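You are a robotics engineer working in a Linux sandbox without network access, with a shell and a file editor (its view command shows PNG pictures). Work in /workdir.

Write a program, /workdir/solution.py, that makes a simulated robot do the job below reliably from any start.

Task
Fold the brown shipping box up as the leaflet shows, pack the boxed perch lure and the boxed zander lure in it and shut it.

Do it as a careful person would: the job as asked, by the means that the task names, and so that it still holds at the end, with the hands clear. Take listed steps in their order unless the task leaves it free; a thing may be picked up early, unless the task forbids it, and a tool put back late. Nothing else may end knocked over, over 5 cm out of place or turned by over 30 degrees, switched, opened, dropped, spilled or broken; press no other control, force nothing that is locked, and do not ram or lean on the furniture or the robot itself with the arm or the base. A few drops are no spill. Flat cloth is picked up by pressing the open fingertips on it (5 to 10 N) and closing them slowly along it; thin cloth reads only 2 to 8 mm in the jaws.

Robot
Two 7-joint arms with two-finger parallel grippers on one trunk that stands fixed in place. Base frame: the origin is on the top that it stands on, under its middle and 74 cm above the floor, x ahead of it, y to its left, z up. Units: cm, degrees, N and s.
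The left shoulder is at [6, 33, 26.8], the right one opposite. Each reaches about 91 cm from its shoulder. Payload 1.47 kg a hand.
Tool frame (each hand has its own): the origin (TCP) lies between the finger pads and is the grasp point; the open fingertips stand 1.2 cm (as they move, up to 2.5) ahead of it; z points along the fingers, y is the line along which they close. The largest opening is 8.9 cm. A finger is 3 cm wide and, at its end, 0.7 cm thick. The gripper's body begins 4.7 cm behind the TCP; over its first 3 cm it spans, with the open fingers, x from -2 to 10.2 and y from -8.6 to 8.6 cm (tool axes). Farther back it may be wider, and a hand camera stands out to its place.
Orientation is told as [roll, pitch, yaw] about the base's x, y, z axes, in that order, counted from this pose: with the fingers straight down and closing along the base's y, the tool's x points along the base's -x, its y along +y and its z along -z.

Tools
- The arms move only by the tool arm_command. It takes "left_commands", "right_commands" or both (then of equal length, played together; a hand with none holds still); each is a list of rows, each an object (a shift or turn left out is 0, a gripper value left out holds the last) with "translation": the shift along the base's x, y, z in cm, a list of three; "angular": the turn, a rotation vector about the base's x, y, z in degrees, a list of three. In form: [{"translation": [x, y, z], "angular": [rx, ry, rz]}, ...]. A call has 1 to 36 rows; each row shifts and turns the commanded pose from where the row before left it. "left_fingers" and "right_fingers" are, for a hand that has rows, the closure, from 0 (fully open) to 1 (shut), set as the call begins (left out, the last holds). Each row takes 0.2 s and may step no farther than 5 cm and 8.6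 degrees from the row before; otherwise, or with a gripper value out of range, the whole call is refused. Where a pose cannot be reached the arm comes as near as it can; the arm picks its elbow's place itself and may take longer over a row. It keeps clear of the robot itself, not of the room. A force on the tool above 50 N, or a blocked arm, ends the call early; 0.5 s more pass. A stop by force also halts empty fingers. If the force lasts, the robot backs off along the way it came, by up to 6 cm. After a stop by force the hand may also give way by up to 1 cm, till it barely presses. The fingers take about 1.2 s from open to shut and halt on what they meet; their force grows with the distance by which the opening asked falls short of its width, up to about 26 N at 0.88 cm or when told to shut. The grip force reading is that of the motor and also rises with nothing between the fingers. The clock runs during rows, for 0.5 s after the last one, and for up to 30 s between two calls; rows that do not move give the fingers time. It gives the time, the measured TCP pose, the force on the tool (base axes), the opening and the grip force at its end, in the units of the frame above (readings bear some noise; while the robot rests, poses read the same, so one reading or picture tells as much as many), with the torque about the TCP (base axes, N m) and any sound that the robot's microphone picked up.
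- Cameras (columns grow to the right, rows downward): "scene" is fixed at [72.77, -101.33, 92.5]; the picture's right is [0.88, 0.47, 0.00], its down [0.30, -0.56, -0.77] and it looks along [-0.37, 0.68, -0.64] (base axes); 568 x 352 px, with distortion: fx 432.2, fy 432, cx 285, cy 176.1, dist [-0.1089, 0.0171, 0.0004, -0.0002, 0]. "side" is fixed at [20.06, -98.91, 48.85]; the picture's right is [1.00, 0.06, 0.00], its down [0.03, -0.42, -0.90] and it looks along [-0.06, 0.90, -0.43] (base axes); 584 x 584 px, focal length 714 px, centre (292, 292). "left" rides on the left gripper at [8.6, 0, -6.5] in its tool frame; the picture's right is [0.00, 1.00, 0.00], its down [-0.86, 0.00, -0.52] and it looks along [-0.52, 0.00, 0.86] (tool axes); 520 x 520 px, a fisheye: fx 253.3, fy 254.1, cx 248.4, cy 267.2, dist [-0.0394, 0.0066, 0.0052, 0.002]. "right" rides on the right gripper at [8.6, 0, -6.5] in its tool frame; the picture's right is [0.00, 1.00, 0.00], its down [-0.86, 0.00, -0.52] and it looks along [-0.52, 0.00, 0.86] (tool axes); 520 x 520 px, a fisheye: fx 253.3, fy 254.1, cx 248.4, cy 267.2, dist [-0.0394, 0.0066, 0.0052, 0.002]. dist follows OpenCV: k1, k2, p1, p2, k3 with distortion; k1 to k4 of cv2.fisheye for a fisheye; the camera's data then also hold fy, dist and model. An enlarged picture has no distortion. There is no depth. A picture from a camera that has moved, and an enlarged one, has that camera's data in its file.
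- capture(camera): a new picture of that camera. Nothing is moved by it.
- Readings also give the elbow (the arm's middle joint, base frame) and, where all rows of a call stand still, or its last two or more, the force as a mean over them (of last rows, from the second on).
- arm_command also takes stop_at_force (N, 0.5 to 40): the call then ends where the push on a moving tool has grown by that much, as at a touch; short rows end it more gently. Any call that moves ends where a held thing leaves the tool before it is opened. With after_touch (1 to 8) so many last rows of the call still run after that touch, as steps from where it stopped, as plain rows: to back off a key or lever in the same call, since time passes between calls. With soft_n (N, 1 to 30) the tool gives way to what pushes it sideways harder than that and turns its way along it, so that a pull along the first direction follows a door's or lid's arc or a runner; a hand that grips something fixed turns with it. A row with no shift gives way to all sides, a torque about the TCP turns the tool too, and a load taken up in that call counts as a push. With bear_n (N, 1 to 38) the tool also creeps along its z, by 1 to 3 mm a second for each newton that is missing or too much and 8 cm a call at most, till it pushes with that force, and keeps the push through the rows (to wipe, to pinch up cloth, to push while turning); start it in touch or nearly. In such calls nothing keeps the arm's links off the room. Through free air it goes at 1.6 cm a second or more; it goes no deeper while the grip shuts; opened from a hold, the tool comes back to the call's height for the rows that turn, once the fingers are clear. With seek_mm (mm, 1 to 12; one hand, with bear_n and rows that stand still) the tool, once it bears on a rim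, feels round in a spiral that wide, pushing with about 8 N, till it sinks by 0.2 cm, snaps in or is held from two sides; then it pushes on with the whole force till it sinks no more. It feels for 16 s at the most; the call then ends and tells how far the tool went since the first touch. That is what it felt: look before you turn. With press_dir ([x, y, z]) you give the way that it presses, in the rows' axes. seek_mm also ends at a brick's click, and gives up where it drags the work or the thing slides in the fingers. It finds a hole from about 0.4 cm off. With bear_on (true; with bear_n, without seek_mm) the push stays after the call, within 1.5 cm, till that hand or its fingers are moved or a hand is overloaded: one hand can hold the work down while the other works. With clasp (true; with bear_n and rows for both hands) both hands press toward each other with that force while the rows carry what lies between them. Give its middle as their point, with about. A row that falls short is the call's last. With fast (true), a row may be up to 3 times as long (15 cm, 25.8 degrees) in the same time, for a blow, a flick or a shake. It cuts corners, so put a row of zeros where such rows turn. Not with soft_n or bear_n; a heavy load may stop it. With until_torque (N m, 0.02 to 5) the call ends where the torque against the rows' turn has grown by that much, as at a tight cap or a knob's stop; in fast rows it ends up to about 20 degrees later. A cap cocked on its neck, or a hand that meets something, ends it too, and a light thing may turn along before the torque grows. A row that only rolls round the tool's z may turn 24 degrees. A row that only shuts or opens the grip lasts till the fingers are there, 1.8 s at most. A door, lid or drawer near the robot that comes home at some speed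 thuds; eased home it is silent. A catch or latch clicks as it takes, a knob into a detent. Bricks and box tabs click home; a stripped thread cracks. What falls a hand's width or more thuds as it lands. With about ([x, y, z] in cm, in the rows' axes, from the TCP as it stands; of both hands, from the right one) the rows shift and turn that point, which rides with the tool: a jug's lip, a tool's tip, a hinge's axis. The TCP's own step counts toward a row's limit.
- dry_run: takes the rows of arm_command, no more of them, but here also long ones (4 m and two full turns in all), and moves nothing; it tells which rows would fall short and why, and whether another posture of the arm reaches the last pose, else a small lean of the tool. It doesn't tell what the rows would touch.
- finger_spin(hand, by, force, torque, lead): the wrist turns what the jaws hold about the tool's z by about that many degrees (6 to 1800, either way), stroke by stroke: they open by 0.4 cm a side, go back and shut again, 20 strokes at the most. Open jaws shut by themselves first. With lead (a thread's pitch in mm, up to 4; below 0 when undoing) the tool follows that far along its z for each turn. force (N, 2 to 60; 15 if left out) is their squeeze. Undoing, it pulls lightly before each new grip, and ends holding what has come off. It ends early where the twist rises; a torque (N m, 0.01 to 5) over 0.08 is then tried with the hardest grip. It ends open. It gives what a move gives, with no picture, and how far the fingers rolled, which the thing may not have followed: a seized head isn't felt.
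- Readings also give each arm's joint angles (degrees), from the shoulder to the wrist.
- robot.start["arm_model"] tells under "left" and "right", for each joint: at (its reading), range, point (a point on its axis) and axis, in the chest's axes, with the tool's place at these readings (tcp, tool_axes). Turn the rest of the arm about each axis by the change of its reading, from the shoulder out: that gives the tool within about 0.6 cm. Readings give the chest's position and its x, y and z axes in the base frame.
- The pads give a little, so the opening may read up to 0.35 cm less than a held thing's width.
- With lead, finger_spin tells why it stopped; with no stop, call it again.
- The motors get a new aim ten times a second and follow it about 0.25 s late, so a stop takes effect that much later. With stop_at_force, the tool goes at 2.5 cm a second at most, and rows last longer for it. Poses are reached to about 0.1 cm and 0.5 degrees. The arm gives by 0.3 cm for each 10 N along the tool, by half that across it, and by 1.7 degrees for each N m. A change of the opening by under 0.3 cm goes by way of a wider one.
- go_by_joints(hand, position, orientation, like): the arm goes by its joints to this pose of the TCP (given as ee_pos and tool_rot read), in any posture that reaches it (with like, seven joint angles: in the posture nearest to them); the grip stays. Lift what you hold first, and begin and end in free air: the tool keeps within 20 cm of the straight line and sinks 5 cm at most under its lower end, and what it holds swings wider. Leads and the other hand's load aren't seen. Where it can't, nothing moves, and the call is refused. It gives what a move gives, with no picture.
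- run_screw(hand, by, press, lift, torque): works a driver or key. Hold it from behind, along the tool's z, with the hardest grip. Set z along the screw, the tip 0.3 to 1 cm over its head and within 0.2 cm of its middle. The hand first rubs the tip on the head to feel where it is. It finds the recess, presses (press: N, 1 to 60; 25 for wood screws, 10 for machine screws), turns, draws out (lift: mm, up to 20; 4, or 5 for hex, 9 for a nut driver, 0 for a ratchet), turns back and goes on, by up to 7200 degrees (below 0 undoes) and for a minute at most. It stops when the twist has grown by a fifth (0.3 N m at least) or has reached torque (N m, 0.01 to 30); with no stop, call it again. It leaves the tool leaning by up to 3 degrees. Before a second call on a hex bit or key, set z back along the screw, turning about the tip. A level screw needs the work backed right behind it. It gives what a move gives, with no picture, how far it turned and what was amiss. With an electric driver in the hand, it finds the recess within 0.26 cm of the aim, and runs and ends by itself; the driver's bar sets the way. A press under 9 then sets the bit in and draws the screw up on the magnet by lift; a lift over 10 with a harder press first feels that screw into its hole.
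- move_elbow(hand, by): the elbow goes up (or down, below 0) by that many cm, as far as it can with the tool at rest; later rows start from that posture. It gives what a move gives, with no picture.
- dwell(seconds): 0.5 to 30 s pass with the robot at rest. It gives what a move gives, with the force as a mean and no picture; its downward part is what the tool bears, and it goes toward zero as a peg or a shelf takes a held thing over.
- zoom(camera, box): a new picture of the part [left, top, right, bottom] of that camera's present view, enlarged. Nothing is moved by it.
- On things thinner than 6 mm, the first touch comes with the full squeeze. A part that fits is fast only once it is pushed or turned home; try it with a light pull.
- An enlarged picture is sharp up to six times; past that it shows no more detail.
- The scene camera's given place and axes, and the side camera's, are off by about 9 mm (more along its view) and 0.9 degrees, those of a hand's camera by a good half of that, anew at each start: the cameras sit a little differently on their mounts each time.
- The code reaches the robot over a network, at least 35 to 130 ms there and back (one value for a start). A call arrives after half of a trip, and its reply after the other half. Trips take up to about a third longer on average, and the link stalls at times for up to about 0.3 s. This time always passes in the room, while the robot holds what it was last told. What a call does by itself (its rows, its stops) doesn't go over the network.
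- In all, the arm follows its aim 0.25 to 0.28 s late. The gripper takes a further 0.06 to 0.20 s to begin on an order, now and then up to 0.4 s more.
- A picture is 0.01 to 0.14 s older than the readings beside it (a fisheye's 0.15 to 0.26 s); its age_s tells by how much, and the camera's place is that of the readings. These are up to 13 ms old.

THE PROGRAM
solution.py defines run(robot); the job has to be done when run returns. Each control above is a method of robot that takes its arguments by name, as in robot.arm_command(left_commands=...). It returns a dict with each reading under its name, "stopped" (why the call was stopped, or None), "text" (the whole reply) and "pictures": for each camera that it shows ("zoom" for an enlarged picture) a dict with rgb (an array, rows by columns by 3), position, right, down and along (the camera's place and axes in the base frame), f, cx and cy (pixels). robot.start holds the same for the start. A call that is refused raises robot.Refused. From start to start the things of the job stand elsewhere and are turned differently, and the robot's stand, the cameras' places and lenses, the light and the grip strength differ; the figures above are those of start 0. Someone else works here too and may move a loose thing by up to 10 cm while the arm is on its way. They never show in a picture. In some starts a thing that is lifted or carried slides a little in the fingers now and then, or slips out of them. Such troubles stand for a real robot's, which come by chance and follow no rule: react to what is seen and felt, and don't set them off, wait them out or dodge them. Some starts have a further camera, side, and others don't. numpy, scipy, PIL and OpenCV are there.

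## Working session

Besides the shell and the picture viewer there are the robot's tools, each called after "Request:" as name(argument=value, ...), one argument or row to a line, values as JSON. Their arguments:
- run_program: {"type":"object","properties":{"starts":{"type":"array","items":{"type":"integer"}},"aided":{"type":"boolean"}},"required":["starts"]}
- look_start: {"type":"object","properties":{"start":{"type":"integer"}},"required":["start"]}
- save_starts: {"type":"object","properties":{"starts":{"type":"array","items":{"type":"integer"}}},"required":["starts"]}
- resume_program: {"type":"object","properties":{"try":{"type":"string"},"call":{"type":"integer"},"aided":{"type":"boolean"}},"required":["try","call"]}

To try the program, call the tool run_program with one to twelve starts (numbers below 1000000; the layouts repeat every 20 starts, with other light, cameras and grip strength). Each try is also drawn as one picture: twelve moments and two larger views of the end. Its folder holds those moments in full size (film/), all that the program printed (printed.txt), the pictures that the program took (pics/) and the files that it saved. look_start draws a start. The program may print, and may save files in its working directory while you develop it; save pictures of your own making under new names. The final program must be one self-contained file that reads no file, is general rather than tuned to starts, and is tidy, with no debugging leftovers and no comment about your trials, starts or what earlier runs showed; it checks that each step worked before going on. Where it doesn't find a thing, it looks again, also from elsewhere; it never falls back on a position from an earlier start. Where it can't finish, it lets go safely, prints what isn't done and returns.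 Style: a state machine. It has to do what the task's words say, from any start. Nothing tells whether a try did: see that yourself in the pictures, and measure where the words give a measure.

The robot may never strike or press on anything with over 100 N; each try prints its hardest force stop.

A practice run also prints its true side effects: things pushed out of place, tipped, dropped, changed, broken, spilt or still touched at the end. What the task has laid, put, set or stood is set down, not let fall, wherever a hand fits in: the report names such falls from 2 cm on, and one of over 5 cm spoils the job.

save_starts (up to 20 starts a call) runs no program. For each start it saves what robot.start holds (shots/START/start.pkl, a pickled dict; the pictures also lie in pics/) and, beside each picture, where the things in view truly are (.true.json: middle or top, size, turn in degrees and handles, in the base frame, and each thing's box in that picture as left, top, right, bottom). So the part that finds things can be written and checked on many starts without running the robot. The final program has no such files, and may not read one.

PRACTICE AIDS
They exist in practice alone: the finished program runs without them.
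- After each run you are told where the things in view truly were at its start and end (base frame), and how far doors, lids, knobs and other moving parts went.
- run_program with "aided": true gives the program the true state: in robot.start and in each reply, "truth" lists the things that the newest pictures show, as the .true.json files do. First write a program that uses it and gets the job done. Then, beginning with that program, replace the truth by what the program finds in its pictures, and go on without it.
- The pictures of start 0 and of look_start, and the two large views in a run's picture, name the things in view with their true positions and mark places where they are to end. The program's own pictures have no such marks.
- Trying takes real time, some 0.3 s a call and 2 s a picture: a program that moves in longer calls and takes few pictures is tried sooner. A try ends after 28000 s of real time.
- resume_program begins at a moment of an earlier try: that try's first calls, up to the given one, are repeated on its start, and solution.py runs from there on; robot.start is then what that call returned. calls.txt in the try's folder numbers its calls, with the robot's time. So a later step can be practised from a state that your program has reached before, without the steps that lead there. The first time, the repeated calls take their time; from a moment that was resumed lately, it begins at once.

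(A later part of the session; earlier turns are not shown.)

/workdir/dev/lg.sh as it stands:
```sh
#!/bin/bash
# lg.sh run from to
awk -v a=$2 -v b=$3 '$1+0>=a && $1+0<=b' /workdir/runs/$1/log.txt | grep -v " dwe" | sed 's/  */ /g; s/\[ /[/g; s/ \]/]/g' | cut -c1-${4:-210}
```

Request:
run_program(
  starts=[25,36,38,39],
  aided=true,
)

```text
start 25: the program ran to its end; ended at 1431 s after 734 calls; force stops 0; side effects: none; picture: runs/062_start25/film.png
truly, at the start (base frame, cm): brown shipping box middle [9.3, -15.2, 0.2], turned -4.0 degrees; boxed perch lure middle [10.5, -51.1, 1.9], turned -87.0 degrees; brown shipping box inside top [9.3, -15.0, 0.3], turned -4.0 degrees; boxed zander lure middle [19.1, -50.7, 1.9], turned -87.0 degrees; shipping box leaflet middle [52.6, -19.8, 13.3], turned -91.0 degrees; order board middle [18.3, -50.7, 0.6], turned -87.0 degrees; brown shipping box right back ear middle [22.3, -6.8, 0.2], turned to 0.0 degrees (shut 90.0, open 0.0); brown shipping box right lid wing middle [21.7, 3.3, 0.2], turned to 0.0 degrees (shut 90.0, open 0.0); brown shipping box right side middle [21.8, -16.0, 0.2], turned to -0.0 degrees (shut 90.0, open 0.0); boxed roach lure middle [27.7, -50.2, 1.9], turned -87.0 degrees; brown shipping box right front ear middle [21.1, -25.3, 0.2], turned to -0.0 degrees (shut 90.0, open 0.0)
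truly, at the end (base frame, cm): brown shipping box middle [26.8, -6.1, 0.2], turned -174.0 degrees; boxed zander lure middle [27.3, -9.7, 1.3], turned 7.0 degrees; brown shipping box wall top middle [26.1, 0.2, 6.3], turned to 81.7 degrees (shut 90.0, open 0.0); brown shipping box lid middle [26.9, -6.8, 6.3], turned to 91.3 degrees (shut 90.0, open 0.0); brown shipping box lid flap middle [26.2, -0.6, 3.8], turned to 88.5 degrees (shut 90.0, open 0.0); brown shipping box inner wall middle [26.2, -0.1, 3.3], turned to 97.6 degrees (shut 90.0, open 0.0); brown shipping box front wall middle [26.1, 0.6, 3.2], turned to 89.6 degrees (shut 90.0, open 0.0); brown shipping box back wall middle [27.6, -12.8, 3.2], turned to 87.9 degrees (shut 90.0, open 0.0); brown shipping box left back ear middle [34.0, -11.7, 3.2], turned to 89.6 degrees (shut 90.0, open 0.0); brown shipping box left lid wing middle [35.8, -5.5, 4.1], turned to 89.1 degrees (shut 90.0, open 0.0); brown shipping box right lid wing middle [18.0, -7.4, 4.1], turned to 91.1 degrees (shut 90.0, open 0.0); brown shipping box left side middle [36.2, -5.0, 3.2], turned to 89.2 degrees (shut 90.0, open 0.0); brown shipping box right side middle [17.4, -7.1, 3.2], turned to 89.2 degrees (shut 90.0, open 0.0); shipping box leaflet middle [52.6, -19.9, 13.3], turned -91.0 degrees; boxed roach lure middle [27.7, -50.2, 1.9], turned -87.0 degrees; parting bed middle [28.3, 11.2, -22.3], turned -90.0 degrees
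truly, parts that move: brown shipping box right back ear turns from 90 (shut) to 0 (open) degrees: 0 at the start, -30.1 to 148.9 on the way, 89.6 at the end; brown shipping box right lid wing turns from 90 (shut) to 0 (open) degrees: 0 at the start, -0.1 to 158.5 on the way, 91.1 at the end; brown shipping box right side turns from 90 (shut) to 0 (open) degrees: -0 at the start, -0 to 147.7 on the way, 89.2 at the end; brown shipping box right front ear turns from 90 (shut) to 0 (open) degrees: -0 at the start, -30.2 to 149.9 on the way, 89.6 at the end; brown shipping box lid flap turns from 90 (shut) to 0 (open) degrees: -0 at the start, -0 to 134.2 on the way, 88.5 at the end; brown shipping box lid turns from 90 (shut) to 0 (open) degrees: -0 at the start, -8.9 to 91.4 on the way, 91.3 at the end; brown shipping box back wall turns from 90 (shut) to 0 (open) degrees: -0 at the start, -0.5 to 90.4 on the way, 87.9 at the end; brown shipping box front wall turns from 90 (shut) to 0 (open) degrees: -0 at the start, -0.1 to 90.4 on the way, 89.6 at the end
47 Setback: the right arm cannot go there.
290     measure fw 50/51 wt 48/57 iw 34/24 lead 62 OFF
308 Setback: the jaws did not close on what they should.
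315     measure fw 48/87 wt 60/79 iw 62/57 lead 11 OFF
321     measure fw 53/50 wt 48/57 iw 44/39 lead 44 OFF
321 Not done yet: lock the front wall.
355 Setback: the jaws did not close on what they should.
362     measure fw 61/87 wt 48/76 iw 47/63 lead 17 OFF
368     measure fw 49/87 wt 48/56 iw 54/46 lead 26 OFF
368 Not done yet: lock the front wall.
402 Setback: the jaws did not close on what they should.
409     measure fw 88/90 wt 82/70 iw 94/106 lead 42 OFF
409 Not done yet: lock the front wall.
731 The box is folded, packed and shut.

start 36: the program ran to its end; ended at 1235 s after 646 calls; force stops 1, the hardest at 50 N; side effects: none; picture: runs/062_start36/film.png
truly, at the start (base frame, cm): brown shipping box middle [16.7, -14.1, 0.2], turned -20.0 degrees; boxed perch lure middle [8.6, -69.3, 1.9], turned -14.0 degrees; brown shipping box inside top [16.7, -14.0, 0.3], turned -20.0 degrees; boxed zander lure middle [10.6, -61.0, 1.9], turned -14.0 degrees; shipping box leaflet middle [51.6, -13.6, 13.3], turned -86.0 degrees; brown shipping box right lid wing middle [33.9, 0.1, 0.2], turned to 0.0 degrees (shut 90.0, open 0.0); order board middle [10.5, -61.7, 0.6], turned -14.0 degrees; boxed roach lure middle [12.7, -52.6, 1.9], turned -14.0 degrees; brown shipping box right back ear middle [31.6, -9.8, 0.2], turned to 0.0 degrees (shut 90.0, open 0.0); brown shipping box lid middle [23.3, 3.6, 0.2], turned to -0.0 degrees (shut 90.0, open 0.0); brown shipping box lid flap middle [26.3, 11.8, 0.2], turned to -0.0 degrees (shut 90.0, open 0.0); brown shipping box right side middle [28.4, -18.4, 0.2], turned to -0.0 degrees (shut 90.0, open 0.0); brown shipping box back wall middle [20.1, -5.0, 0.2], turned to -0.0 degrees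 (shut 90.0, open 0.0); brown shipping box right front ear middle [25.1, -27.1, 0.2], turned to -0.0 degrees (shut 90.0, open 0.0); brown shipping box left lid wing middle [12.9, 7.8, 0.2], turned to 0.0 degrees (shut 90.0, open 0.0); brown shipping box inner wall middle [11.0, -29.5, 0.2], turned to 0.0 degrees (shut 90.0, open 0.0)
truly, at the end (base frame, cm): brown shipping box middle [24.0, 0.1, 0.2], turned -171.0 degrees; boxed perch lure middle [23.7, 1.7, 1.3], turned -170.0 degrees; brown shipping box inside top [24.0, -0.1, 0.3], turned -171.0 degrees; boxed zander lure middle [48.9, -38.6, 1.2], turned -129.0 degrees; boxed roach lure middle [12.7, -52.6, 1.9], turned -14.0 degrees; order board middle [10.5, -61.7, 0.6], turned -14.0 degrees; brown shipping box lid flap middle [27.0, -18.7, 14.6], turned to 79.3 degrees (shut 90.0, open 0.0); brown shipping box right lid wing middle [17.5, -15.7, 10.2], turned to 90.8 degrees (shut 90.0, open 0.0); brown shipping box lid middle [26.5, -15.5, 8.3], turned to 0.2 degrees (shut 90.0, open 0.0); brown shipping box wall top middle [23.0, 6.4, 6.3], turned to 81.4 degrees (shut 90.0, open 0.0); brown shipping box left front ear middle [29.4, 7.4, 3.2], turned to 89.6 degrees (shut 90.0, open 0.0); brown shipping box front wall middle [23.0, 6.7, 3.2], turned to 89.6 degrees (shut 90.0, open 0.0); brown shipping box inner wall middle [23.1, 6.0, 3.3], turned to 97.9 degrees (shut 90.0, open 0.0); brown shipping box left side middle [33.3, 1.6, 3.2], turned to 89.6 degrees (shut 90.0, open 0.0); brown shipping box left lid wing middle [35.1, -12.9, 10.2], turned to 90.3 degrees (shut 90.0, open 0.0); brown shipping box right front ear middle [16.6, 5.3, 3.2], turned to 89.6 degrees (shut 90.0, open 0.0)
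truly, parts that move: brown shipping box right lid wing turns from 90 (shut) to 0 (open) degrees: 0 at the start, 0 to 157.8 on the way, 90.8 at the end; brown shipping box right back ear turns from 90 (shut) to 0 (open) degrees: 0 at the start, -27.9 to 149.5 on the way, 86.2 at the end; brown shipping box lid turns from 90 (shut) to 0 (open) degrees: -0 at the start, -5.4 to 5.4 on the way, 0.2 at the end; brown shipping box lid flap turns from 90 (shut) to 0 (open) degrees: -0 at the start, -0 to 138.4 on the way, 79.3 at the end; brown shipping box right side turns from 90 (shut) to 0 (open) degrees: -0 at the start, -0 to 147.2 on the way, 89.7 at the end; brown shipping box back wall turns from 90 (shut) to 0 (open) degrees: -0 at the start, -0.5 to 90.4 on the way, 41.5 at the end; brown shipping box right front ear turns from 90 (shut) to 0 (open) degrees: -0 at the start, -27.9 to 150.9 on the way, 89.6 at the end; brown shipping box left lid wing turns from 90 (shut) to 0 (open) degrees: 0 at the start, 0 to 159.3 on the way, 90.3 at the end
254     measure fw 51/51 wt 48/57 iw 48/26 lead 161 OFF
292 Setback: the jaws did not close on what they should.
299     measure fw 50/51 wt 48/57 iw 48/39 lead 90 OFF
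299 Not done yet: lock the front wall.
316 Setback: the jaws did not close on what they should.
323 Not done yet: lock the front wall.
517 Setback: the right arm ran into something.
573 Setback: stopped (right hand): the held thing left the tool; the commanded pose is now the measured one.
610 Setback: the zander is not to be seen.
638 Setback: the zander is not to be seen.
643 Cannot go on: dev limit.
643 Not done: pack the zander lure; shut the lid.

start 38: the program ran to its end; ended at 1421 s after 714 calls; force stops 0; side effects: none; picture: runs/062_start38/film.png
truly, at the start (base frame, cm): brown shipping box middle [3.8, 13.5, 0.2], turned 173.0 degrees; boxed perch lure middle [11.0, 49.7, 1.9], turned 27.0 degrees; brown shipping box inside top [3.8, 13.4, 0.3], turned 173.0 degrees; boxed zander lure middle [7.1, 57.4, 1.9], turned 27.0 degrees; boxed roach lure middle [3.2, 65.0, 1.9], turned 27.0 degrees; order board middle [7.5, 56.6, 0.6], turned 27.0 degrees; brown shipping box left back ear middle [15.1, 2.9, 0.2], turned to 0.0 degrees (shut 90.0, open 0.0)
truly, at the end (base frame, cm): brown shipping box middle [24.0, 0.3, 0.2], turned -173.0 degrees; boxed perch lure middle [23.8, 2.0, 1.3], turned -174.0 degrees; brown shipping box inside top [24.0, 0.1, 0.3], turned -173.0 degrees; boxed zander lure middle [24.5, -3.3, 1.3], turned -173.0 degrees; brown shipping box wall top middle [23.3, 6.6, 6.3], turned to 83.1 degrees (shut 90.0, open 0.0); brown shipping box lid middle [24.1, -0.5, 6.3], turned to 91.4 degrees (shut 90.0, open 0.0); brown shipping box lid flap middle [23.4, 5.7, 3.8], turned to 88.4 degrees (shut 90.0, open 0.0); brown shipping box inner wall middle [23.3, 6.2, 3.3], turned to 96.2 degrees (shut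 90.0, open 0.0); brown shipping box front wall middle [23.3, 6.9, 3.2], turned to 89.6 degrees (shut 90.0, open 0.0); brown shipping box left front ear middle [29.7, 7.3, 3.2], turned to 89.6 degrees (shut 90.0, open 0.0); brown shipping box back wall middle [24.8, -6.5, 3.2], turned to 87.9 degrees (shut 90.0, open 0.0); brown shipping box right front ear middle [16.8, 5.8, 3.2], turned to 89.6 degrees (shut 90.0, open 0.0); brown shipping box left back ear middle [31.2, -5.3, 3.2], turned to 89.5 degrees (shut 90.0, open 0.0); brown shipping box left lid wing middle [32.9, 0.9, 4.1], turned to 90.5 degrees (shut 90.0, open 0.0); brown shipping box right lid wing middle [15.2, -1.1, 4.1], turned to 91.8 degrees (shut 90.0, open 0.0); brown shipping box left side middle [33.4, 1.3, 3.2], turned to 89.2 degrees (shut 90.0, open 0.0)
truly, parts that move: brown shipping box left back ear turns from 90 (shut) to 0 (open) degrees: 0 at the start, -39.1 to 146.7 on the way, 89.5 at the end; brown shipping box left front ear turns from 90 (shut) to 0 (open) degrees: -0 at the start, -39.1 to 151.7 on the way, 89.6 at the end; brown shipping box left side turns from 90 (shut) to 0 (open) degrees: -0 at the start, -0 to 149.8 on the way, 89.2 at the end; brown shipping box front wall turns from 90 (shut) to 0 (open) degrees: -0 at the start, -0.2 to 90.4 on the way, 89.6 at the end; brown shipping box wall top turns from 90 (shut) to 0 (open) degrees: 0 at the start, 0 to 98.1 on the way, 83.1 at the end; brown shipping box inner wall turns from 90 (shut) to 0 (open) degrees: 0 at the start, 0 to 109.6 on the way, 96.2 at the end; brown shipping box left lid wing turns from 90 (shut) to 0 (open) degrees: 0 at the start, 0 to 159.8 on the way, 90.5 at the end; brown shipping box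 back wall turns from 90 (shut) to 0 (open) degrees: -0 at the start, -0.5 to 90.4 on the way, 87.9 at the end
314     measure fw 51/51 wt 48/57 iw 35/26 lead 55 OFF
332 Setback: the jaws did not close on what they should.
339     measure fw 50/52 wt 48/57 iw 49/45 lead 74 OFF
339 Not done yet: lock the front wall.
357 Setback: the jaws did not close on what they should.
364     measure fw 89/90 wt 82/70 iw 92/105 lead 40 OFF
364 Not done yet: lock the front wall.
613 Setback: the left arm cannot go there.
619 Setback: the left arm cannot go there.
624 Setback: the left arm cannot go there.
711 The box is folded, packed and shut.

start 39: the program ran to its end; ended at 1278 s after 631 calls; force stops 0; side effects: none; picture: runs/062_start39/film.png
truly, at the start (base frame, cm): brown shipping box middle [16.3, 13.5, 0.2], turned 70.0 degrees; boxed perch lure middle [5.4, 50.8, 1.9], turned -95.0 degrees; brown shipping box inside top [16.1, 13.6, 0.3], turned 70.0 degrees; boxed zander lure middle [13.9, 50.0, 1.9], turned -95.0 degrees; brown shipping box inner wall middle [31.8, 8.0, 0.2], turned to -0.0 degrees (shut 90.0, open 0.0); brown shipping box wall top middle [28.6, 9.1, 0.2], turned to -0.0 degrees (shut 90.0, open 0.0); brown shipping box front wall middle [25.4, 10.2, 0.2], turned to -0.0 degrees (shut 90.0, open 0.0); brown shipping box right front ear middle [29.2, 22.1, 0.2], turned to -0.0 degrees (shut 90.0, open 0.0); brown shipping box left front ear middle [20.8, -1.3, 0.2], turned to -0.0 degrees (shut 90.0, open 0.0); boxed roach lure middle [22.5, 49.2, 1.9], turned -95.0 degrees; brown shipping box right side middle [20.5, 25.3, 0.2], turned to -0.0 degrees (shut 90.0, open 0.0); brown shipping box left side middle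 [12.1, 1.8, 0.2], turned to -0.0 degrees (shut 90.0, open 0.0); order board middle [13.1, 50.1, 0.6], turned -95.0 degrees
truly, at the end (base frame, cm): brown shipping box middle [33.0, 5.7, 0.2], turned 11.0 degrees; boxed perch lure middle [33.4, 3.9, 1.3], turned 10.0 degrees; brown shipping box inside top [33.0, 5.9, 0.3], turned 11.0 degrees; boxed zander lure middle [32.3, 9.2, 1.3], turned -169.0 degrees; brown shipping box wall top middle [34.2, -0.5, 6.3], turned to 81.7 degrees (shut 90.0, open 0.0); brown shipping box lid middle [32.9, 6.4, 6.3], turned to 91.3 degrees (shut 90.0, open 0.0); brown shipping box lid flap middle [34.0, 0.3, 3.8], turned to 88.5 degrees (shut 90.0, open 0.0); brown shipping box inner wall middle [34.1, -0.2, 3.3], turned to 97.6 degrees (shut 90.0, open 0.0); brown shipping box front wall middle [34.3, -0.9, 3.2], turned to 89.6 degrees (shut 90.0, open 0.0); brown shipping box right front ear middle [40.5, 0.7, 3.2], turned to 89.6 degrees (shut 90.0, open 0.0); brown shipping box back wall middle [31.7, 12.3, 3.2], turned to 87.9 degrees (shut 90.0, open 0.0); brown shipping box left front ear middle [27.8, -1.8, 3.2], turned to 89.6 degrees (shut 90.0, open 0.0); brown shipping box right back ear middle [38.2, 13.1, 3.2], turned to 89.5 degrees (shut 90.0, open 0.0); brown shipping box left back ear middle [25.4, 10.7, 3.2], turned to 89.6 degrees (shut 90.0, open 0.0); brown shipping box right lid wing middle [41.7, 7.7, 4.1], turned to 90.6 degrees (shut 90.0, open 0.0); brown shipping box left lid wing middle [24.2, 4.4, 4.1], turned to 92.0 degrees (shut 90.0, open 0.0)
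truly, parts that move: brown shipping box inner wall turns from 90 (shut) to 0 (open) degrees: -0 at the start, -0 to 109.5 on the way, 97.6 at the end; brown shipping box wall top turns from 90 (shut) to 0 (open) degrees: -0 at the start, -0 to 98 on the way, 81.7 at the end; brown shipping box front wall turns from 90 (shut) to 0 (open) degrees: -0 at the start, -0 to 90.4 on the way, 89.6 at the end; brown shipping box right front ear turns from 90 (shut) to 0 (open) degrees: -0 at the start, -51.5 to 151.3 on the way, 89.6 at the end; brown shipping box left front ear turns from 90 (shut) to 0 (open) degrees: -0 at the start, -29 to 151.7 on the way, 89.6 at the end; brown shipping box right side turns from 90 (shut) to 0 (open) degrees: -0 at the start, -0 to 153 on the way, 89.9 at the end; brown shipping box left side turns from 90 (shut) to 0 (open) degrees: -0 at the start, -0 to 147.4 on the way, 89.2 at the end; brown shipping box right back ear turns from 90 (shut) to 0 (open) degrees: 0 at the start, -51.5 to 151.7 on the way, 89.5 at the end
260     measure fw 50/50 wt 48/57 iw 49/24 lead 48 OFF
278 Setback: the jaws did not close on what they should.
285     measure fw 88/89 wt 82/74 iw 91/98 lead 9 OFF
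285 Not done yet: lock the front wall.
299 Setback: a hand met something on its way down.
306 Not done yet: lock the front wall.
577 Setback: the left arm cannot go there.
628 The box is folded, packed and shut.
```

```bash
cd /workdir/dev; ./lg.sh 062_start39 246 330 200; ./lg.sh 062_start25 300 310 200; ./lg.sh 062_start25 350 357 200;  ./lg.sh 062_start25 397 409 200
```

```text
246 519 arm l tip[-0.7 3.5 0.3] F[-2.4 8.4 32.9] o0.0 r* tip[1.2 -21.4 -0.8] F[1.7 -7. -0.1] o0.0 
247 520 arm l tip[-0.7 3.5 0.3] F[-3. 7.6 31.8] o0.0 r* tip[1.2 -21.4 -0.8] F[-0.1 -8.7 0.4] o0.0 
248 521 arm l tip[-0.7 3.5 0.3] F[-2.4 7.8 32.1] o0.0 r* tip[1.2 -21.4 -0.8] F[-1. -12.1 0.2] o0.0 
249 529 arm l tip[-0.7 3.5 0.3] F[-4.3 8.1 33.1] o0.0 r* tip[1.2 -16.8 8.3] F[-0.4 -2.8 2.2] o0.0 
250 530 arm l tip[-0.7 3.5 0.3] F[-3.3 9.7 33.5] o0.0 r* tip[1. -15.6 9.2] F[0.4 -2.1 1.2] o0.0 
251 534 arm l tip[-0.7 3.5 0.3] F[-2.3 6.9 31.1] o0.0 r* tip[1. -8.6 10.1] F[0.1 -2.3 0.1] o0.0 
252 542 arm l tip[-0.7 3.5 0.3] F[-3. 9.3 35.1] o0.0 r* tip[1.1 -1.2 4.5] F[0.1 0.9 3.8] o0.0 
253 544 arm l tip[-0.7 3.5 0.3] F[-1.9 7.9 34.6] o0.0 r* tip[1.1 -1.9 2.2] F[0.4 1.1 1.6] o0.0 
255 552 arm l tip[-0.7 3.4 0.3] F[-2. 7.4 33.5] o0.0 r* tip[1. -6. 13.] F[-1. 0.5 0.3] o0.0 
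256 554 arm bear_n=5 l* tip[-0.8 3.8 0.4] F[0.7 -3.1 6.7] o0.0 
257 556 arm l* tip[-1.2 8. 11.2] F[0.3 -0.4 0.4] o0.0 
260 557 look31 [33.1 -24.4 10.] fw=50 iw=24 lbe=86 lfe=88 ls=85 rbe=87 rfe=87 rs=88 wt=57 
260 557 track box moved [0. -0. -0.1] error [-0. 0. 0.1] -0.0 quality 0.88 293 
260 557 measure fw 50/50 wt 48/57 iw 49/24 lead 48 OFF
260 557 PLAY lock_front lock the front wall [0] right .. at [33.1 -24.4 370.1] score 6.6 cpu 53
261 562 go_ r* tip[2.5 -10.8 12.4] F[0.4 -0.3 0.1] o0.0 q[-33 -2 5 139 33 75 -56] dq5 
262 564 go_ l* tip[-1. 9.1 11.4] F[-0.3 0.5 -0.1] o0.0 q[110 13 -48 129 38 25 -138] dq5 
263 566 arm r* tip[2.5 -10.9 12.5] F[-0.6 0.2 -0.4] o4.5 
267 568 look32 [33.1 -24.4 10.] fw=50 iw=24 lbe=86 lfe=88 ls=85 rbe=87 rfe=87 rs=88 wt=57 
267 568 track box moved [-0. 0.1 0.1] error [-0.1 0.1 0.1] -0.0 quality 0.96 323 
268 569 arm l* tip[-1.1 9.2 11.4] F[-0.4 -0.1 -0.5] o0.0 r* tip[2.5 -10.8 12.5] F[0.2 -0.1 -0.3] o4.5 
269 574 arm stop_at_force=6 l* tip[-1. 5. 1.1] F[0. -0.5 -0.1] o0.0 
270 576 arm stop_at_force=2 l* tip[-0.9 4.8 0.4] F[-0.8 0.6 0.6] o0.0 (touch)
271 578 arm bear_n=22 l* tip[-0.9 4.5 0.3] F[-3.5 7.5 22.2] o0.0 
273 579 look33 [33.2 -24.7 10.] fw=50 iw=24 lbe=86 lfe=87 ls=85 rbe=87 rfe=87 rs=88 wt=57 
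273 579 track box moved [0.3 -0.4 -0.1] error [0.1 -0. 0.] -0.0 quality 0.93 122 
274 583 arm stop_at_force=6 l tip[-0.8 4.4 0.3] F[-2.6 6.7 21.3] o0.0 r* tip[2.6 -11. 5.9] F[0.8 0.2 1.2] o4.5 
275 590 arm l tip[-0.8 4.4 0.3] F[-2.5 5.1 21.7] o0.0 r* tip[2.6 -5. 1.7] F[-1.6 -2.4 4.] o4.6 
276 591 arm bear_n=5 l* tip[-0.9 4.5 0.4] F[1.7 -2.9 5.7] o0.0 r tip[2.6 -4.9 1.6] F[-1.5 0.9 3.6] o4.6 
277 592 arm l* tip[-1.2 9. 10.9] F[-0.3 -0.2 -0.1] o0.0 
278 594 arm r* tip[2.7 -6.5 1.5] F[-0.5 -1.8 4.3] o2.2 
278 594 Setback: the jaws did not close on what they should.
280 596 arm l* tip[-1.2 9.1 14.8] F[-0.4 -0.9 0.2] o0.0 r tip[2.7 -6.5 1.4] F[-1.6 -1.7 3.] o1.8 
281 599 arm r* tip[2.6 -6.5 1.4] F[0.3 -0.2 -0.5] o3.8 
282 601 arm r* tip[2.6 -6.6 14.5] F[-0.4 -0.1 0.2] o3.8 
285 602 look34 [33.4 -24.8 10.] fw=89 iw=98 lbe=85 lfe=90 ls=90 rbe=87 rfe=90 rs=90 wt=74 
285 602 track box moved [0.1 -0.1 -0.] error [-0.1 0.1 0.] -0.0 quality 0.68 330 
285 602 measure fw 88/89 wt 82/74 iw 91/98 lead 9 OFF
285 602 Not done yet: lock the front wall.
285 602 PLAY lock_front lock the front wall [0] right .. at [33.3 -24.7 370.] score 7.0 cpu 56
286 607 go_ r* tip[2.5 -7.2 12.4] F[0.4 -0.7 -0.1] o3.8 q[-24 -5 0 142 36 73 -54] dq0 
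287 608 go_ l* tip[-0.9 9.1 11.4] F[0.3 0.1 -0.4] o0.0 q[107 14 -46 128 38 26 -138] dq5 
288 610 arm r* tip[2.5 -7.2 12.5] F[0. 0.1 0.3] o4.5 
292 611 look35 [33.4 -24.8 10.] fw=89 iw=98 lbe=85 lfe=90 ls=90 rbe=87 rfe=90 rs=90 wt=74 
292 611 track box moved [0. -0. 0.] error [-0.1 0.1 0.] -0.0 quality 0.97 352 
293 612 arm l* tip[-1. 9.1 11.4] F[1. 0.6 -0.8] o0.0 r* tip[2.5 -7.2 12.6] F[-0.2 -0.7 0.3] o4.5 
294 617 arm stop_at_force=6 l* tip[-1.1 4.9 1.1] F[0.3 -0.6 -0.1] o0.0 
295 619 arm stop_at_force=2 l* tip[-1.1 4.7 0.5] F[-0.4 -0. 0.5] o0.0 (touch)
296 621 arm bear_n=22 l* tip[-1. 4.4 0.3] F[-4.1 7.6 22.3] o0.0 
298 622 look36 [33.6 -25.2 10.] fw=89 iw=98 lbe=85 lfe=90 ls=90 rbe=87 rfe=90 rs=90 wt=74 
298 622 track box moved [0.3 -0.3 -0.2] error [0. 0.1 -0.2] -0.0 quality 0.93 121 
299 625 arm stop_at_force=6 l tip[-0.9 4.4 0.3] F[-2.6 6.7 20.8] o0.0 r* tip[2.7 -7.5 7.7] F[-0. -1.2 1.8] o4.5 (touch)
299 625 Setback: a hand met something on its way down.
301 630 arm l* tip[-0.9 4.7 13.4] F[-0.6 -0.1 -0.4] o0.0 
302 632 arm r* tip[2.6 -7.7 7.9] F[-0.4 -0.9 0.8] o6.5 
303 634 arm r* tip[2.6 -7.7 15.5] F[-0.3 0.9 -0.2] o6.5 
306 635 look37 [33.6 -25.1 10.] fw=41 iw=56 lbe=85 lfe=83 ls=86 rbe=87 rfe=87 rs=88 wt=57 
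306 635 track box moved [-0.3 -0. -0.5] error [-0.4 0.1 -0.6] -0.0 quality 0.86 334 
306 635 measure fw 39/41 wt 60/57 iw 56/56 lead 74
306 635 Not done yet: lock the front wall.
306 635 PLAY slide_box right .. at [33.5 -25. 369.8] score 5.7 cpu 68
307 649 arm r* tip[2.5 -7.1 15.1] F[-0.4 -0.5 0.4] o3.6 
308 650 go_ r* tip[9.4 0. 12.1] F[0.2 -0.2 0.] o3.6 q[14 -10 1 143 0 48 -85] dq1 
309 652 go_ l* tip[-7.3 15.2 14.3] F[-0.3 -0.7 0.1] o0.0 q[72 8 -16 121 31 59 -82] dq2 
310 655 go_ l* tip[9.4 46. 36.] F[0.7 -0.2 -0.5] o0.0 q[-1 -32 15 120 8 92 38] dq1 
311 658 arm l* tip[9.6 46.1 37.2] F[-0.3 0.1 0.5] o8.9 
315 659 look38 [33.6 -25.1 10.] fw=41 iw=56 lbe=85 lfe=83 ls=86 rbe=87 rfe=87 rs=88 wt=57 
315 659 track box moved [0.1 -0.1 0.1] error [-0. -0. -0.] -0.0 quality 0.96 282 
316 660 arm r* tip[9.5 -0.1 12.1] F[-0. -0.1 0.6] o3.6 
317 665 arm stop_at_force=6 r* tip[9.5 -0.1 3.2] F[0.1 0.4 0.] o3.6 
318 667 arm r* tip[9.5 -0.1 3.2] F[-0.1 -0.3 0.2] o0.2 
319 675 arm r* tip[-7.4 32.8 3.2] F[-0.3 -2.3 6.2] o0.2 
320 677 arm r* tip[-7.9 40. 3.2] F[0.3 -1.7 4.4] o0.2 
321 679 arm r* tip[-7.9 40.1 3.2] F[-0.7 0.2 0.2] o3.6 
322 681 arm r* tip[-8. 40.1 14.3] F[0. 0.2 -0.3] o3.6 
325 682 look39 [27. 17.9 -150.] fw=42 iw=55 lbe=85 lfe=83 ls=85 rbe=87 rfe=87 rs=89 wt=56 
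325 682 track box moved [-0. -0.3 0.2] error [-0. -0.2 0.4] -0.0 quality 0.98 306 
325 682 PLAY slide_box right .. at [27. 17.7 210.4] score 5.7 cpu 71
326 688 go_ r* tip[9.5 -0. 12.1] F[-0.3 0.4 -0.1] o3.6 q[68 7 6 123 -1 50 -46] dq7 
330 690 look40 [27. 17.9 -150.] fw=42 iw=55 lbe=85 lfe=83 ls=85 rbe=87 rfe=87 rs=89 wt=56 
330 690 track box moved [-0.1 0.1 -0.] error [-0.1 -0.2 0.3] -0.0 quality 0.97 325 
300 622 arm stop_at_force=2 r* tip[-3.2 2.9 0.6] F[0.2 0.6 0.6] o0.0 (touch)
301 624 arm bear_n=22 r* tip[-3.2 2.9 0.5] F[3.8 7. 23.6] o0.0 
303 625 look34 [30.3 3.3 156.] fw=51 iw=24 lbe=86 lfe=88 ls=89 rbe=86 rfe=86 rs=86 wt=57 
303 625 track box moved [0. -0.1 -0.1] error [-0.1 -0.3 0.4] -0.0 quality 0.92 91 
304 629 arm stop_at_force=6 l* tip[2.4 -10.9 5.8] F[0.3 0.3 0.3] o4.4 r tip[-3.2 2.8 0.5] F[2.8 5.6 21.5] o0.0 
305 635 arm l* tip[2.4 -4.9 1.6] F[0.9 -2.5 5.3] o4.6 r tip[-3.2 2.8 0.5] F[1.8 5.4 20.6] o0.0 
306 637 arm bear_n=5 l tip[2.4 -4.8 1.6] F[0.3 -2.3 4.4] o4.5 r* tip[-3.2 2.9 0.5] F[-0.1 0.8 5.6] o0.0 
307 638 arm l tip[2.4 -4.8 1.5] F[-0.5 -1.4 3.5] o4.5 r* tip[-4.1 5.2 11.7] F[-0.1 0.7 -0.5] o0.0 
308 640 arm l* tip[2.5 -6.4 1.5] F[-0.8 -1.4 3.] o2.4 
308 640 Setback: the jaws did not close on what they should.
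310 643 arm l* tip[2.6 -6.4 1.5] F[0.3 0.5 0.8] o4.1 
350 711 look40 [27.4 0.3 136.] fw=50 iw=39 lbe=82 lfe=88 ls=88 rbe=85 rfe=86 rs=86 wt=57 
350 711 track box moved [0.1 0. -0.] error [0. -0.1 0.] -0.0 quality 0.88 78 
351 715 arm stop_at_force=6 l* tip[2.4 -10.8 5.7] F[-0.6 0.9 0.6] o4.5 r tip[-3. 2.9 0.5] F[1.9 5.7 22.2] o0.0 
352 721 arm l* tip[2.5 -4.9 1.6] F[0.4 -2.6 3.7] o4.6 r tip[-3. 2.9 0.5] F[2. 5.5 22.2] o0.0 
353 723 arm bear_n=5 l tip[2.5 -4.9 1.6] F[0.1 -1.8 4.2] o4.6 r* tip[-3. 2.9 0.5] F[-0.1 -0.1 4.7] o0.0 
354 724 arm r* tip[-4.1 5.2 11.8] F[-0.1 0.2 0.6] o0.0 DEV8 q[-11 -50 59 156 59 60 140] mutual5.9 
355 726 arm l* tip[2.4 -6.4 1.2] F[1.1 -1.3 3.7] o2.1 
355 726 Setback: the jaws did not close on what they should.
357 729 arm l* tip[2.5 -6.3 1.3] F[-0.4 0.1 0.8] o4.0 
397 796 look46 [30.1 3.4 157.] fw=48 iw=46 lbe=80 lfe=87 ls=88 rbe=84 rfe=86 rs=86 wt=56 
397 796 track box moved [-0. 0. -0.1] error [-0. -0.1 -0.6] -0.0 quality 0.89 99 
398 799 arm stop_at_force=6 l* tip[2.5 -11. 5.8] F[0.1 0.7 -0.4] o4.5 r tip[-1.2 4.6 0.3] F[3. 4.7 21.6] o0.0 
399 806 arm l* tip[2.5 -4.8 1.6] F[0.6 -0.7 0.3] o4.6 r tip[-1.2 4.6 0.3] F[2.1 3. 21.2] o0.0 
400 808 arm bear_n=5 r* tip[-1.2 4.5 0.4] F[-1.2 0.2 5.8] o0.0 
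401 809 arm r* tip[-1. 9.4 11.4] F[-0.7 0.6 0.9] o0.0 
402 810 arm l* tip[2.3 -6.5 1.5] F[0.6 -1.2 3.2] o1.9 
402 810 Setback: the jaws did not close on what they should.
404 814 arm l* tip[2.4 -6.5 1.5] F[-0.1 0.8 0.6] o3.5 
405 816 arm l* tip[2.5 -6.5 14.4] F[1.1 0.3 0.] o3.5 
406 817 arm r* tip[-1. 9.2 14.7] F[-0.1 -0.6 1.4] o0.0 
409 818 look47 [30.3 3.4 157.] fw=90 iw=106 lbe=80 lfe=90 ls=89 rbe=84 rfe=90 rs=88 wt=70 
409 818 track box moved [0.2 -0.1 0.4] error [0. -0.2 -0.1] -0.0 quality 0.51 319 
409 818 measure fw 88/90 wt 82/70 iw 94/106 lead 42 OFF
409 818 Not done yet: lock the front wall.
409 818 PLAY lock_front lock the front wall [3] left .. at [30.3 3.1 516.8] score 7.3 cpu 84
```

```bash
cd /workdir/dev; ./lg.sh 062_start36 505 646 250 | sed 's/bw=.*wt=[0-9]*//'
```

```text
507 1032 look57 [24. 0.1 -171.]  
507 1032 track box moved [0.1 -0.2 -0.2] error [0.1 -0.1 -0.1] -0.0 quality 0.85 241 
507 1032 measure bw 41/42 lead 34
508 1035 go_ r* tip[-8.4 48.6 21.2] F[0.1 -0. 0.2] o2.6 q[-31 -15 14 130 -6 71 -93] dq2 
509 1038 go_ r* tip[25.2 64.7 20.8] F[0.4 -0.4 -0.6] o2.6 q[-80 -24 -4 139 -2 64 -139] dq4 
510 1040 go_ l* tip[-14.4 -20. 36.] F[0.1 -0.1 -0.2] o0.0 q[-1 -33 14 120 8 92 38] dq1 
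511 1044 arm l* tip[-14.4 -20. 37.2] F[-0.5 -0.1 0.6] o8.8 r* tip[25.3 64.6 22.1] F[0.5 0.3 -0.8] o8.9 
514 1045 look58 [24. 0.1 -171.]  p[8.6, -69.3, 1.9]-14 z[10.6, -61.0, 1.9]-14
514 1045 track perch moved [0.5 0.2 0.8] error [0. 0. 0.1] -0.0 quality 0.90 81 
514 1045 PLAY pick_case pack the perch lure [] right .. at [8.6 -69.3 166.1] score 7.8 cpu 95
515 1048 arm r* tip[-0.2 -1.6 20.5] F[0.9 -0.2 -0.4] o6.8 
516 1051 go_ r* tip[-0.8 -0.7 15.1] F[-0.1 0.2 0.3] o6.8 q[-106 -22 22 146 8 51 -8] dq104 stops so far: 1, the hardest at 50 N stopped (right hand): the force on the tool passed its limit at 50 N (the readings are from after the stop); the commanded 
517 1054 go_ r* tip[-0.2 -1.6 20.5] F[-0.1 -0.5 -0.2] o6.8 q[-78 -24 -6 139 -3 64 -138] dq2 
517 1054 Setback: the right arm ran into something.
521 1056 look59 [24. 0.1 -171.]  p[8.6, -69.3, 1.9]-14 z[10.6, -61.0, 1.9]-14
521 1056 track box moved [0. -0.1 0.4] error [0.2 -0.2 0.4] -0.0 quality 0.93 121 
522 1063 go_ r* tip[1.5 -1.3 20.5] F[-0.2 0. -0.3] o6.8 q[-154 -45 53 137 36 77 114] dq4 
523 1065 arm r* tip[1.5 -1.3 21.2] F[0.1 0.2 -0.6] o8.9 
526 1066 look60 [24. 0.1 -171.]  p[8.6, -69.3, 1.9]-14 z[10.6, -61.0, 1.9]-14
526 1066 track perch moved [0. 0. -0.1] error [0. 0. 0.] -0.0 quality 0.91 80 
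526 1066 PLAY pick_case pack the perch lure [] right .. at [8.6 -69.3 166.] score 8.5 cpu 96
527 1069 arm r* tip[1.5 -1.3 20.5] F[-0.9 0.7 0.3] o6.7 
528 1071 go_ r* tip[-0. -0. 9.9] F[0. -0.2 0.1] o6.7 q[-84 -11 -1 147 0 44 108] dq1 
532 1072 look61 [24. 0.1 -171.]  p[8.6, -69.3, 1.9]-14 z[10.6, -61.0, 1.9]-14
532 1072 track perch moved [-0.1 0.1 -0.1] error [-0. 0.1 -0.1] -0.0 quality 0.88 80 
533 1073 arm r* tip[0. -0.1 10.] F[-0.4 -0.3 -0.4] o6.7 
534 1077 arm stop_at_force=6 r* tip[0.2 -0.1 1.] F[0.8 -0.2 0.6] o6.7 
535 1079 arm r* tip[0.2 -0. 0.7] F[0.4 -0. 0.5] o4.8 
536 1081 arm r* tip[0.2 -0. 6.6] F[-0.4 0.2 -0.2] o4.8 
536 1081 PLAY put_case pack the perch lure [1] right .. at [24.2 -0.1 549.4] score 6.6 cpu 97
537 1084 go_ r* tip[-18.8 58.2 38.2] F[0.4 0.4 0.2] o4.8 q[-30 -25 8 131 -20 34 107] dq1 
538 1087 go_ r* tip[-20.7 5. 36.4] F[-0. 0.4 -1.2] o4.8 q[40 -21 1 126 -7 43 76] dq0 
539 1089 go_ r* tip[-0. -2.2 9.7] F[0.1 0.1 -1.1] o4.8 q[54 -5 9 142 1 43 53] dq9 
543 1090 look62 [24. 0.1 -171.]  p[23.7, 2.1, 10.0]-171 z[10.6, -61.0, 1.9]-14
543 1090 track box moved [0. -0. -0.4] error [0.2 -0.2 0.] -0.0 quality 0.87 164 
545 1092 look63 [24. 0.1 -171.]  p[23.7, 2.1, 10.0]-171 z[10.6, -61.0, 1.9]-14
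546 1094 arm r* tip[-0. -2.2 9.7] F[0.3 -0. -0.2] o4.8 
547 1095 arm r* tip[-0. -1.9 8.8] F[0.1 0.2 -0.4] o4.8 
548 1097 arm stop_at_force=6 r* tip[-0.1 -1.8 5.4] F[0.6 0.4 0.] o4.8 
549 1104 arm stop_at_force=2 r* tip[-0.1 -1.9 1.8] F[0.3 -1.4 0.6] o4.8 (touch)
550 1105 arm r* tip[-0. -1.8 1.9] F[-0. -0.7 0.5] o5.6 
551 1107 arm r* tip[0. -0.8 4.7] F[-0.1 -0.9 0.2] o5.6 
552 1109 arm r* tip[0. -2.2 14.7] F[-0. 0.5 -0.2] o5.6 DEV12 q[48 -10 14 138 3 52 51] mutual25.2 
555 1110 look64 [24. 0.1 -171.]  p[23.7, 1.7, 1.3]-170 z[10.6, -61.0, 1.9]-14
556 1114 go_ r* tip[-9.1 39.3 18.7] F[0.1 0.3 0.] o5.6 q[-13 -25 6 144 1 60 -20] dq1 
557 1116 go_ r* tip[21.5 57.5 21.1] F[-0.2 -0.3 0.2] o5.6 q[-77 -39 0 150 0 69 -93] dq0 
558 1119 arm r* tip[21.6 57.6 22.1] F[-1.2 -0.3 0.3] o8.8 
561 1120 look65 [24. 0.1 -171.]  p[23.7, 1.7, 1.3]-170 z[10.6, -61.0, 1.9]-14
561 1120 track zander moved [0.4 0.1 0.3] error [0.2 0.1 0.1] 0.0 quality 0.94 84 
561 1120 PLAY pick_case pack the zander lure [] right .. at [10.8 -60.9 166.1] score 7.1 cpu 98
562 1123 arm r* tip[-1.3 -0.8 20.5] F[-0. 0.1 -0.3] o6.8 
563 1127 go_ r* tip[0.1 0. 10.] F[0.2 -0.4 0.] o6.8 q[-146 -62 63 157 55 74 70] dq4 
567 1128 look66 [24. 0.1 -171.]  p[23.7, 1.7, 1.3]-170 z[10.6, -61.0, 1.9]-14
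567 1128 track zander moved [-0.1 0.1 -0.] error [0. 0.2 0.1] -0.0 quality 0.94 85 
568 1129 arm r* tip[0. 0. 10.] F[0.4 1.2 -0.1] o6.8 
569 1134 arm stop_at_force=6 r* tip[0.1 -0.1 1.] F[0.3 0.1 -0.2] o6.8 DEV34 q[-136 -21 65 165 39 31 86] mutual33.0 
570 1136 arm r* tip[0.1 -0. 0.7] F[-0.1 0.2 0.5] o4.8 
571 1138 arm r* tip[0. -0.1 6.7] F[-0.2 -0. -1.] o4.8 
571 1138 PLAY put_case pack the zander lure [1] right .. at [24.2 -0.1 549.2] score 7.7 cpu 99
572 1140 go_ r* tip[-5.9 54.8 20.] F[0.6 0.6 -0.1] o4.8 q[-83 -50 50 152 47 50 45] dq0 
573 1142 go_ r* tip[-20.1 20.5 34.3] F[0.8 0.6 0.7] o0.0 q[-36 -62 47 143 55 48 5] dq2 thud heard: thud stops so far: 1, the hardest at 50 N stopped (right hand): the held thing left the tool; the commanded pose is now the measured one 
573 1142 Setback: stopped (right hand): the held thing left the tool; the commanded pose is now the measured one.
577 1144 look67 [24. 0.1 -171.]  p[23.7, 1.7, 1.3]-170 z[48.9, -38.6, 1.2]-129
577 1144 track box moved [0. 0. 0.2] error [0.2 -0.2 0.3] -0.0 quality 0.94 120 
578 1147 go_ r* tip[-18. 25. 20.3] F[-0.3 0.4 1.1] o0.0 q[-30 -14 42 128 10 63 -64] dq2 
579 1150 arm r* tip[-18. 25. 21.5] F[-0.9 1.3 0.3] o8.8 
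582 1151 look68 [24. 0.1 -171.]  p[23.7, 1.7, 1.3]-170 z[48.9, -38.6, 1.2]-129
582 1151 LOST zander true quality -0.43 93
583 1153 go_ r* tip[-15.3 21.8 17.5] F[0.9 -0.2 -0.2] o8.8 q[-28 -13 49 132 4 61 -87] dq3 
584 1155 go_ r* tip[-19.1 19.1 21.6] F[0. 0.3 0.2] o8.8 q[-34 -11 54 124 10 63 -126] dq4 
587 1156 look69 [24. 0.1 -171.]  p[23.7, 1.7, 1.3]-170 z[48.9, -38.6, 1.2]-129
587 1156 LOST zander true quality -0.41 78
588 1160 go_ l* tip[1. 1.8 21.2] F[0.7 0.6 0.1] o8.8 q[27 -18 34 133 11 63 -56] dq1 
589 1164 go_ r* tip[-7.2 23.4 37.2] F[-0.1 -0.2 0.5] o8.8 q[-30 -40 32 119 20 96 24] dq2 
592 1164 look70 [24. 0.1 -171.]  p[23.7, 1.7, 1.3]-170 z[48.9, -38.6, 1.2]-129
592 1164 LOST zander true quality 0.37 48
592 1164 LOST zander true quality 0.37 48
592 1164 LOST zander true quality 0.37 48
593 1169 go_ r* tip[23.2 60.7 21.2] F[0.5 0.7 0.3] o8.8 q[-81 -32 0 146 0 65 -17] dq0 
594 1171 go_ l* tip[-14.2 -20.1 37.3] F[0.2 -0.1 0.2] o8.8 q[-2 -33 15 120 8 92 38] dq0 
597 1172 look71 [24. 0.1 -171.]  p[23.7, 1.7, 1.3]-170 z[48.9, -38.6, 1.2]-129
597 1172 LOST zander true quality -0.19 84
597 1172 LOST zander true quality -0.19 84
597 1172 LOST zander true quality -0.19 84
598 1178 go_ r* tip[-5.3 34.9 13.3] F[-0.1 0.6 0.4] o8.8 q[-33 -17 28 145 11 67 -106] dq4 
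599 1179 go_ r* tip[-18.5 19.9 21.6] F[0. -0.4 0.] o8.8 q[-29 -12 48 125 10 63 -157] dq5 
602 1180 look72 [24. 0.1 -171.]  p[23.7, 1.7, 1.3]-170 z[48.9, -38.6, 1.2]-129
602 1180 LOST zander true quality -0.54 81
602 1180 LOST zander true quality -0.54 81
602 1180 track zander moved [5.6 11.2 -0.8] error [-33.2 -12.1 -66.1] 0.1 quality 0.78 47 BIG
602 1180 PLAY pick_case pack the zander lure [] right !. at [15.7 -50.7 164.9] score 5.0 cpu 109
603 1185 arm r* tip[-20.1 -40.4 20.] F[-0.9 -1.5 0.1] o6.7 
604 1186 go_ r* tip[-27.3 -24.9 27.9] F[0.8 0.3 -0.3] o6.7 q[-34 -25 39 129 -9 60 -158] dq4 
605 1189 go_ r* tip[-35.8 2.9 30.7] F[-0.3 0.4 0.9] o6.7 q[-88 -31 49 141 -77 4 -127] dq4 
606 1191 go_ r* tip[0.1 0. 10.] F[1. -0.7 0.1] o6.7 q[-140 -36 57 153 -143 -55 -96] dq5 
610 1192 look73 [24. 0.1 -171.]  p[23.7, 1.7, 1.3]-170 z[48.9, -38.6, 1.2]-129
610 1192 LOST zander true quality -0.44 46
610 1192 Setback: the zander is not to be seen.
612 1195 arm r* tip[-0.1 -0. 14.1] F[0.9 -0.8 0.3] o6.7 
615 1196 look74 [24. 0.1 -171.]  p[23.7, 1.7, 1.3]-170 z[48.9, -38.6, 1.2]-129
615 1196 track box moved [-0.2 0.2 -0.3] error [0. -0. -0.] -0.0 quality 0.93 155 
616 1199 go_ r* tip[-9.8 22.7 37.9] F[0.4 -0.1 0.3] o6.7 q[-99 -50 27 154 -73 12 -115] dq3 
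617 1201 go_ r* tip[0. -2.1 20.5] F[1.4 -1. -1.] o6.7 q[-62 -64 4 161 3 83 -135] dq4 
618 1203 arm r* tip[-0. -2. 21.2] F[0.4 0.7 0.6] o8.9 
621 1204 look75 [24. 0.1 -171.]  p[23.7, 1.7, 1.3]-170 z[48.9, -38.6, 1.2]-129
621 1204 LOST zander true quality -0.55 73
622 1209 go_ r* tip[3.8 -2.5 16.7] F[0.2 0.1 -0.2] o8.9 q[-83 -67 17 167 13 85 -18] dq3 
623 1212 go_ r* tip[1.8 -0.7 21.2] F[0.9 -0.1 0.3] o8.9 q[-110 -76 28 159 28 94 115] dq2 
626 1213 look76 [24. 0.1 -171.]  p[23.7, 1.7, 1.3]-170 z[48.9, -38.6, 1.2]-129
626 1213 LOST zander true quality -0.37 78
627 1216 go_ r* tip[-11.9 -20.2 21.7] F[1.3 0.3 -0.6] o8.9 q[-59 -61 43 148 33 85 132] dq1 
628 1218 go_ r* tip[5.8 -49.3 20.3] F[-0.4 -0. 0.2] o8.9 q[-10 -48 58 136 40 78 148] dq1 
631 1219 look77 [24. 0.1 -171.]  p[23.7, 1.7, 1.3]-170 z[48.9, -38.6, 1.2]-129
631 1219 track zander moved [0.2 0.9 0.3] error [-33. -11.2 -65.8] 0.7 quality 0.56 21 BIG
631 1219 PLAY pick_case pack the zander lure [] right !. at [15.9 -49.8 165.2] score 4.9 cpu 114
632 1223 arm r* tip[5.5 -48.4 19.6] F[0.4 -0.3 -0.2] o6.8 
633 1225 go_ r* tip[-36.6 -11.6 30.2] F[0.4 1. 0.2] o6.8 q[-69 -39 54 145 -54 13 121] dq1 
634 1228 go_ r* tip[0. -0. 10.] F[-0.6 0.3 -0.4] o6.8 q[-126 -28 50 153 -152 -50 96] dq1 
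638 1229 look78 [24. 0.1 -171.]  p[23.7, 1.7, 1.3]-170 z[48.9, -38.6, 1.2]-129
638 1229 LOST zander true quality -0.43 45
638 1229 Setback: the zander is not to be seen.
640 1233 arm r* tip[-0. 0.1 14.2] F[0.1 0.7 -0.6] o6.8 
643 1234 look79 [24. 0.1 -171.]  p[23.7, 1.7, 1.3]-170 z[48.9, -38.6, 1.2]-129
643 1234 track box moved [0.2 -0.1 0.4] error [0.2 -0.2 0.3] -0.0 quality 0.94 140 
643 1234 Cannot go on: dev limit.
643 1234 Not done: pack the zander lure; shut the lid.
646 1235 look80 [24. 0.1 -171.]  p[23.7, 1.7, 1.3]-170 z[48.9, -38.6, 1.2]-129
```

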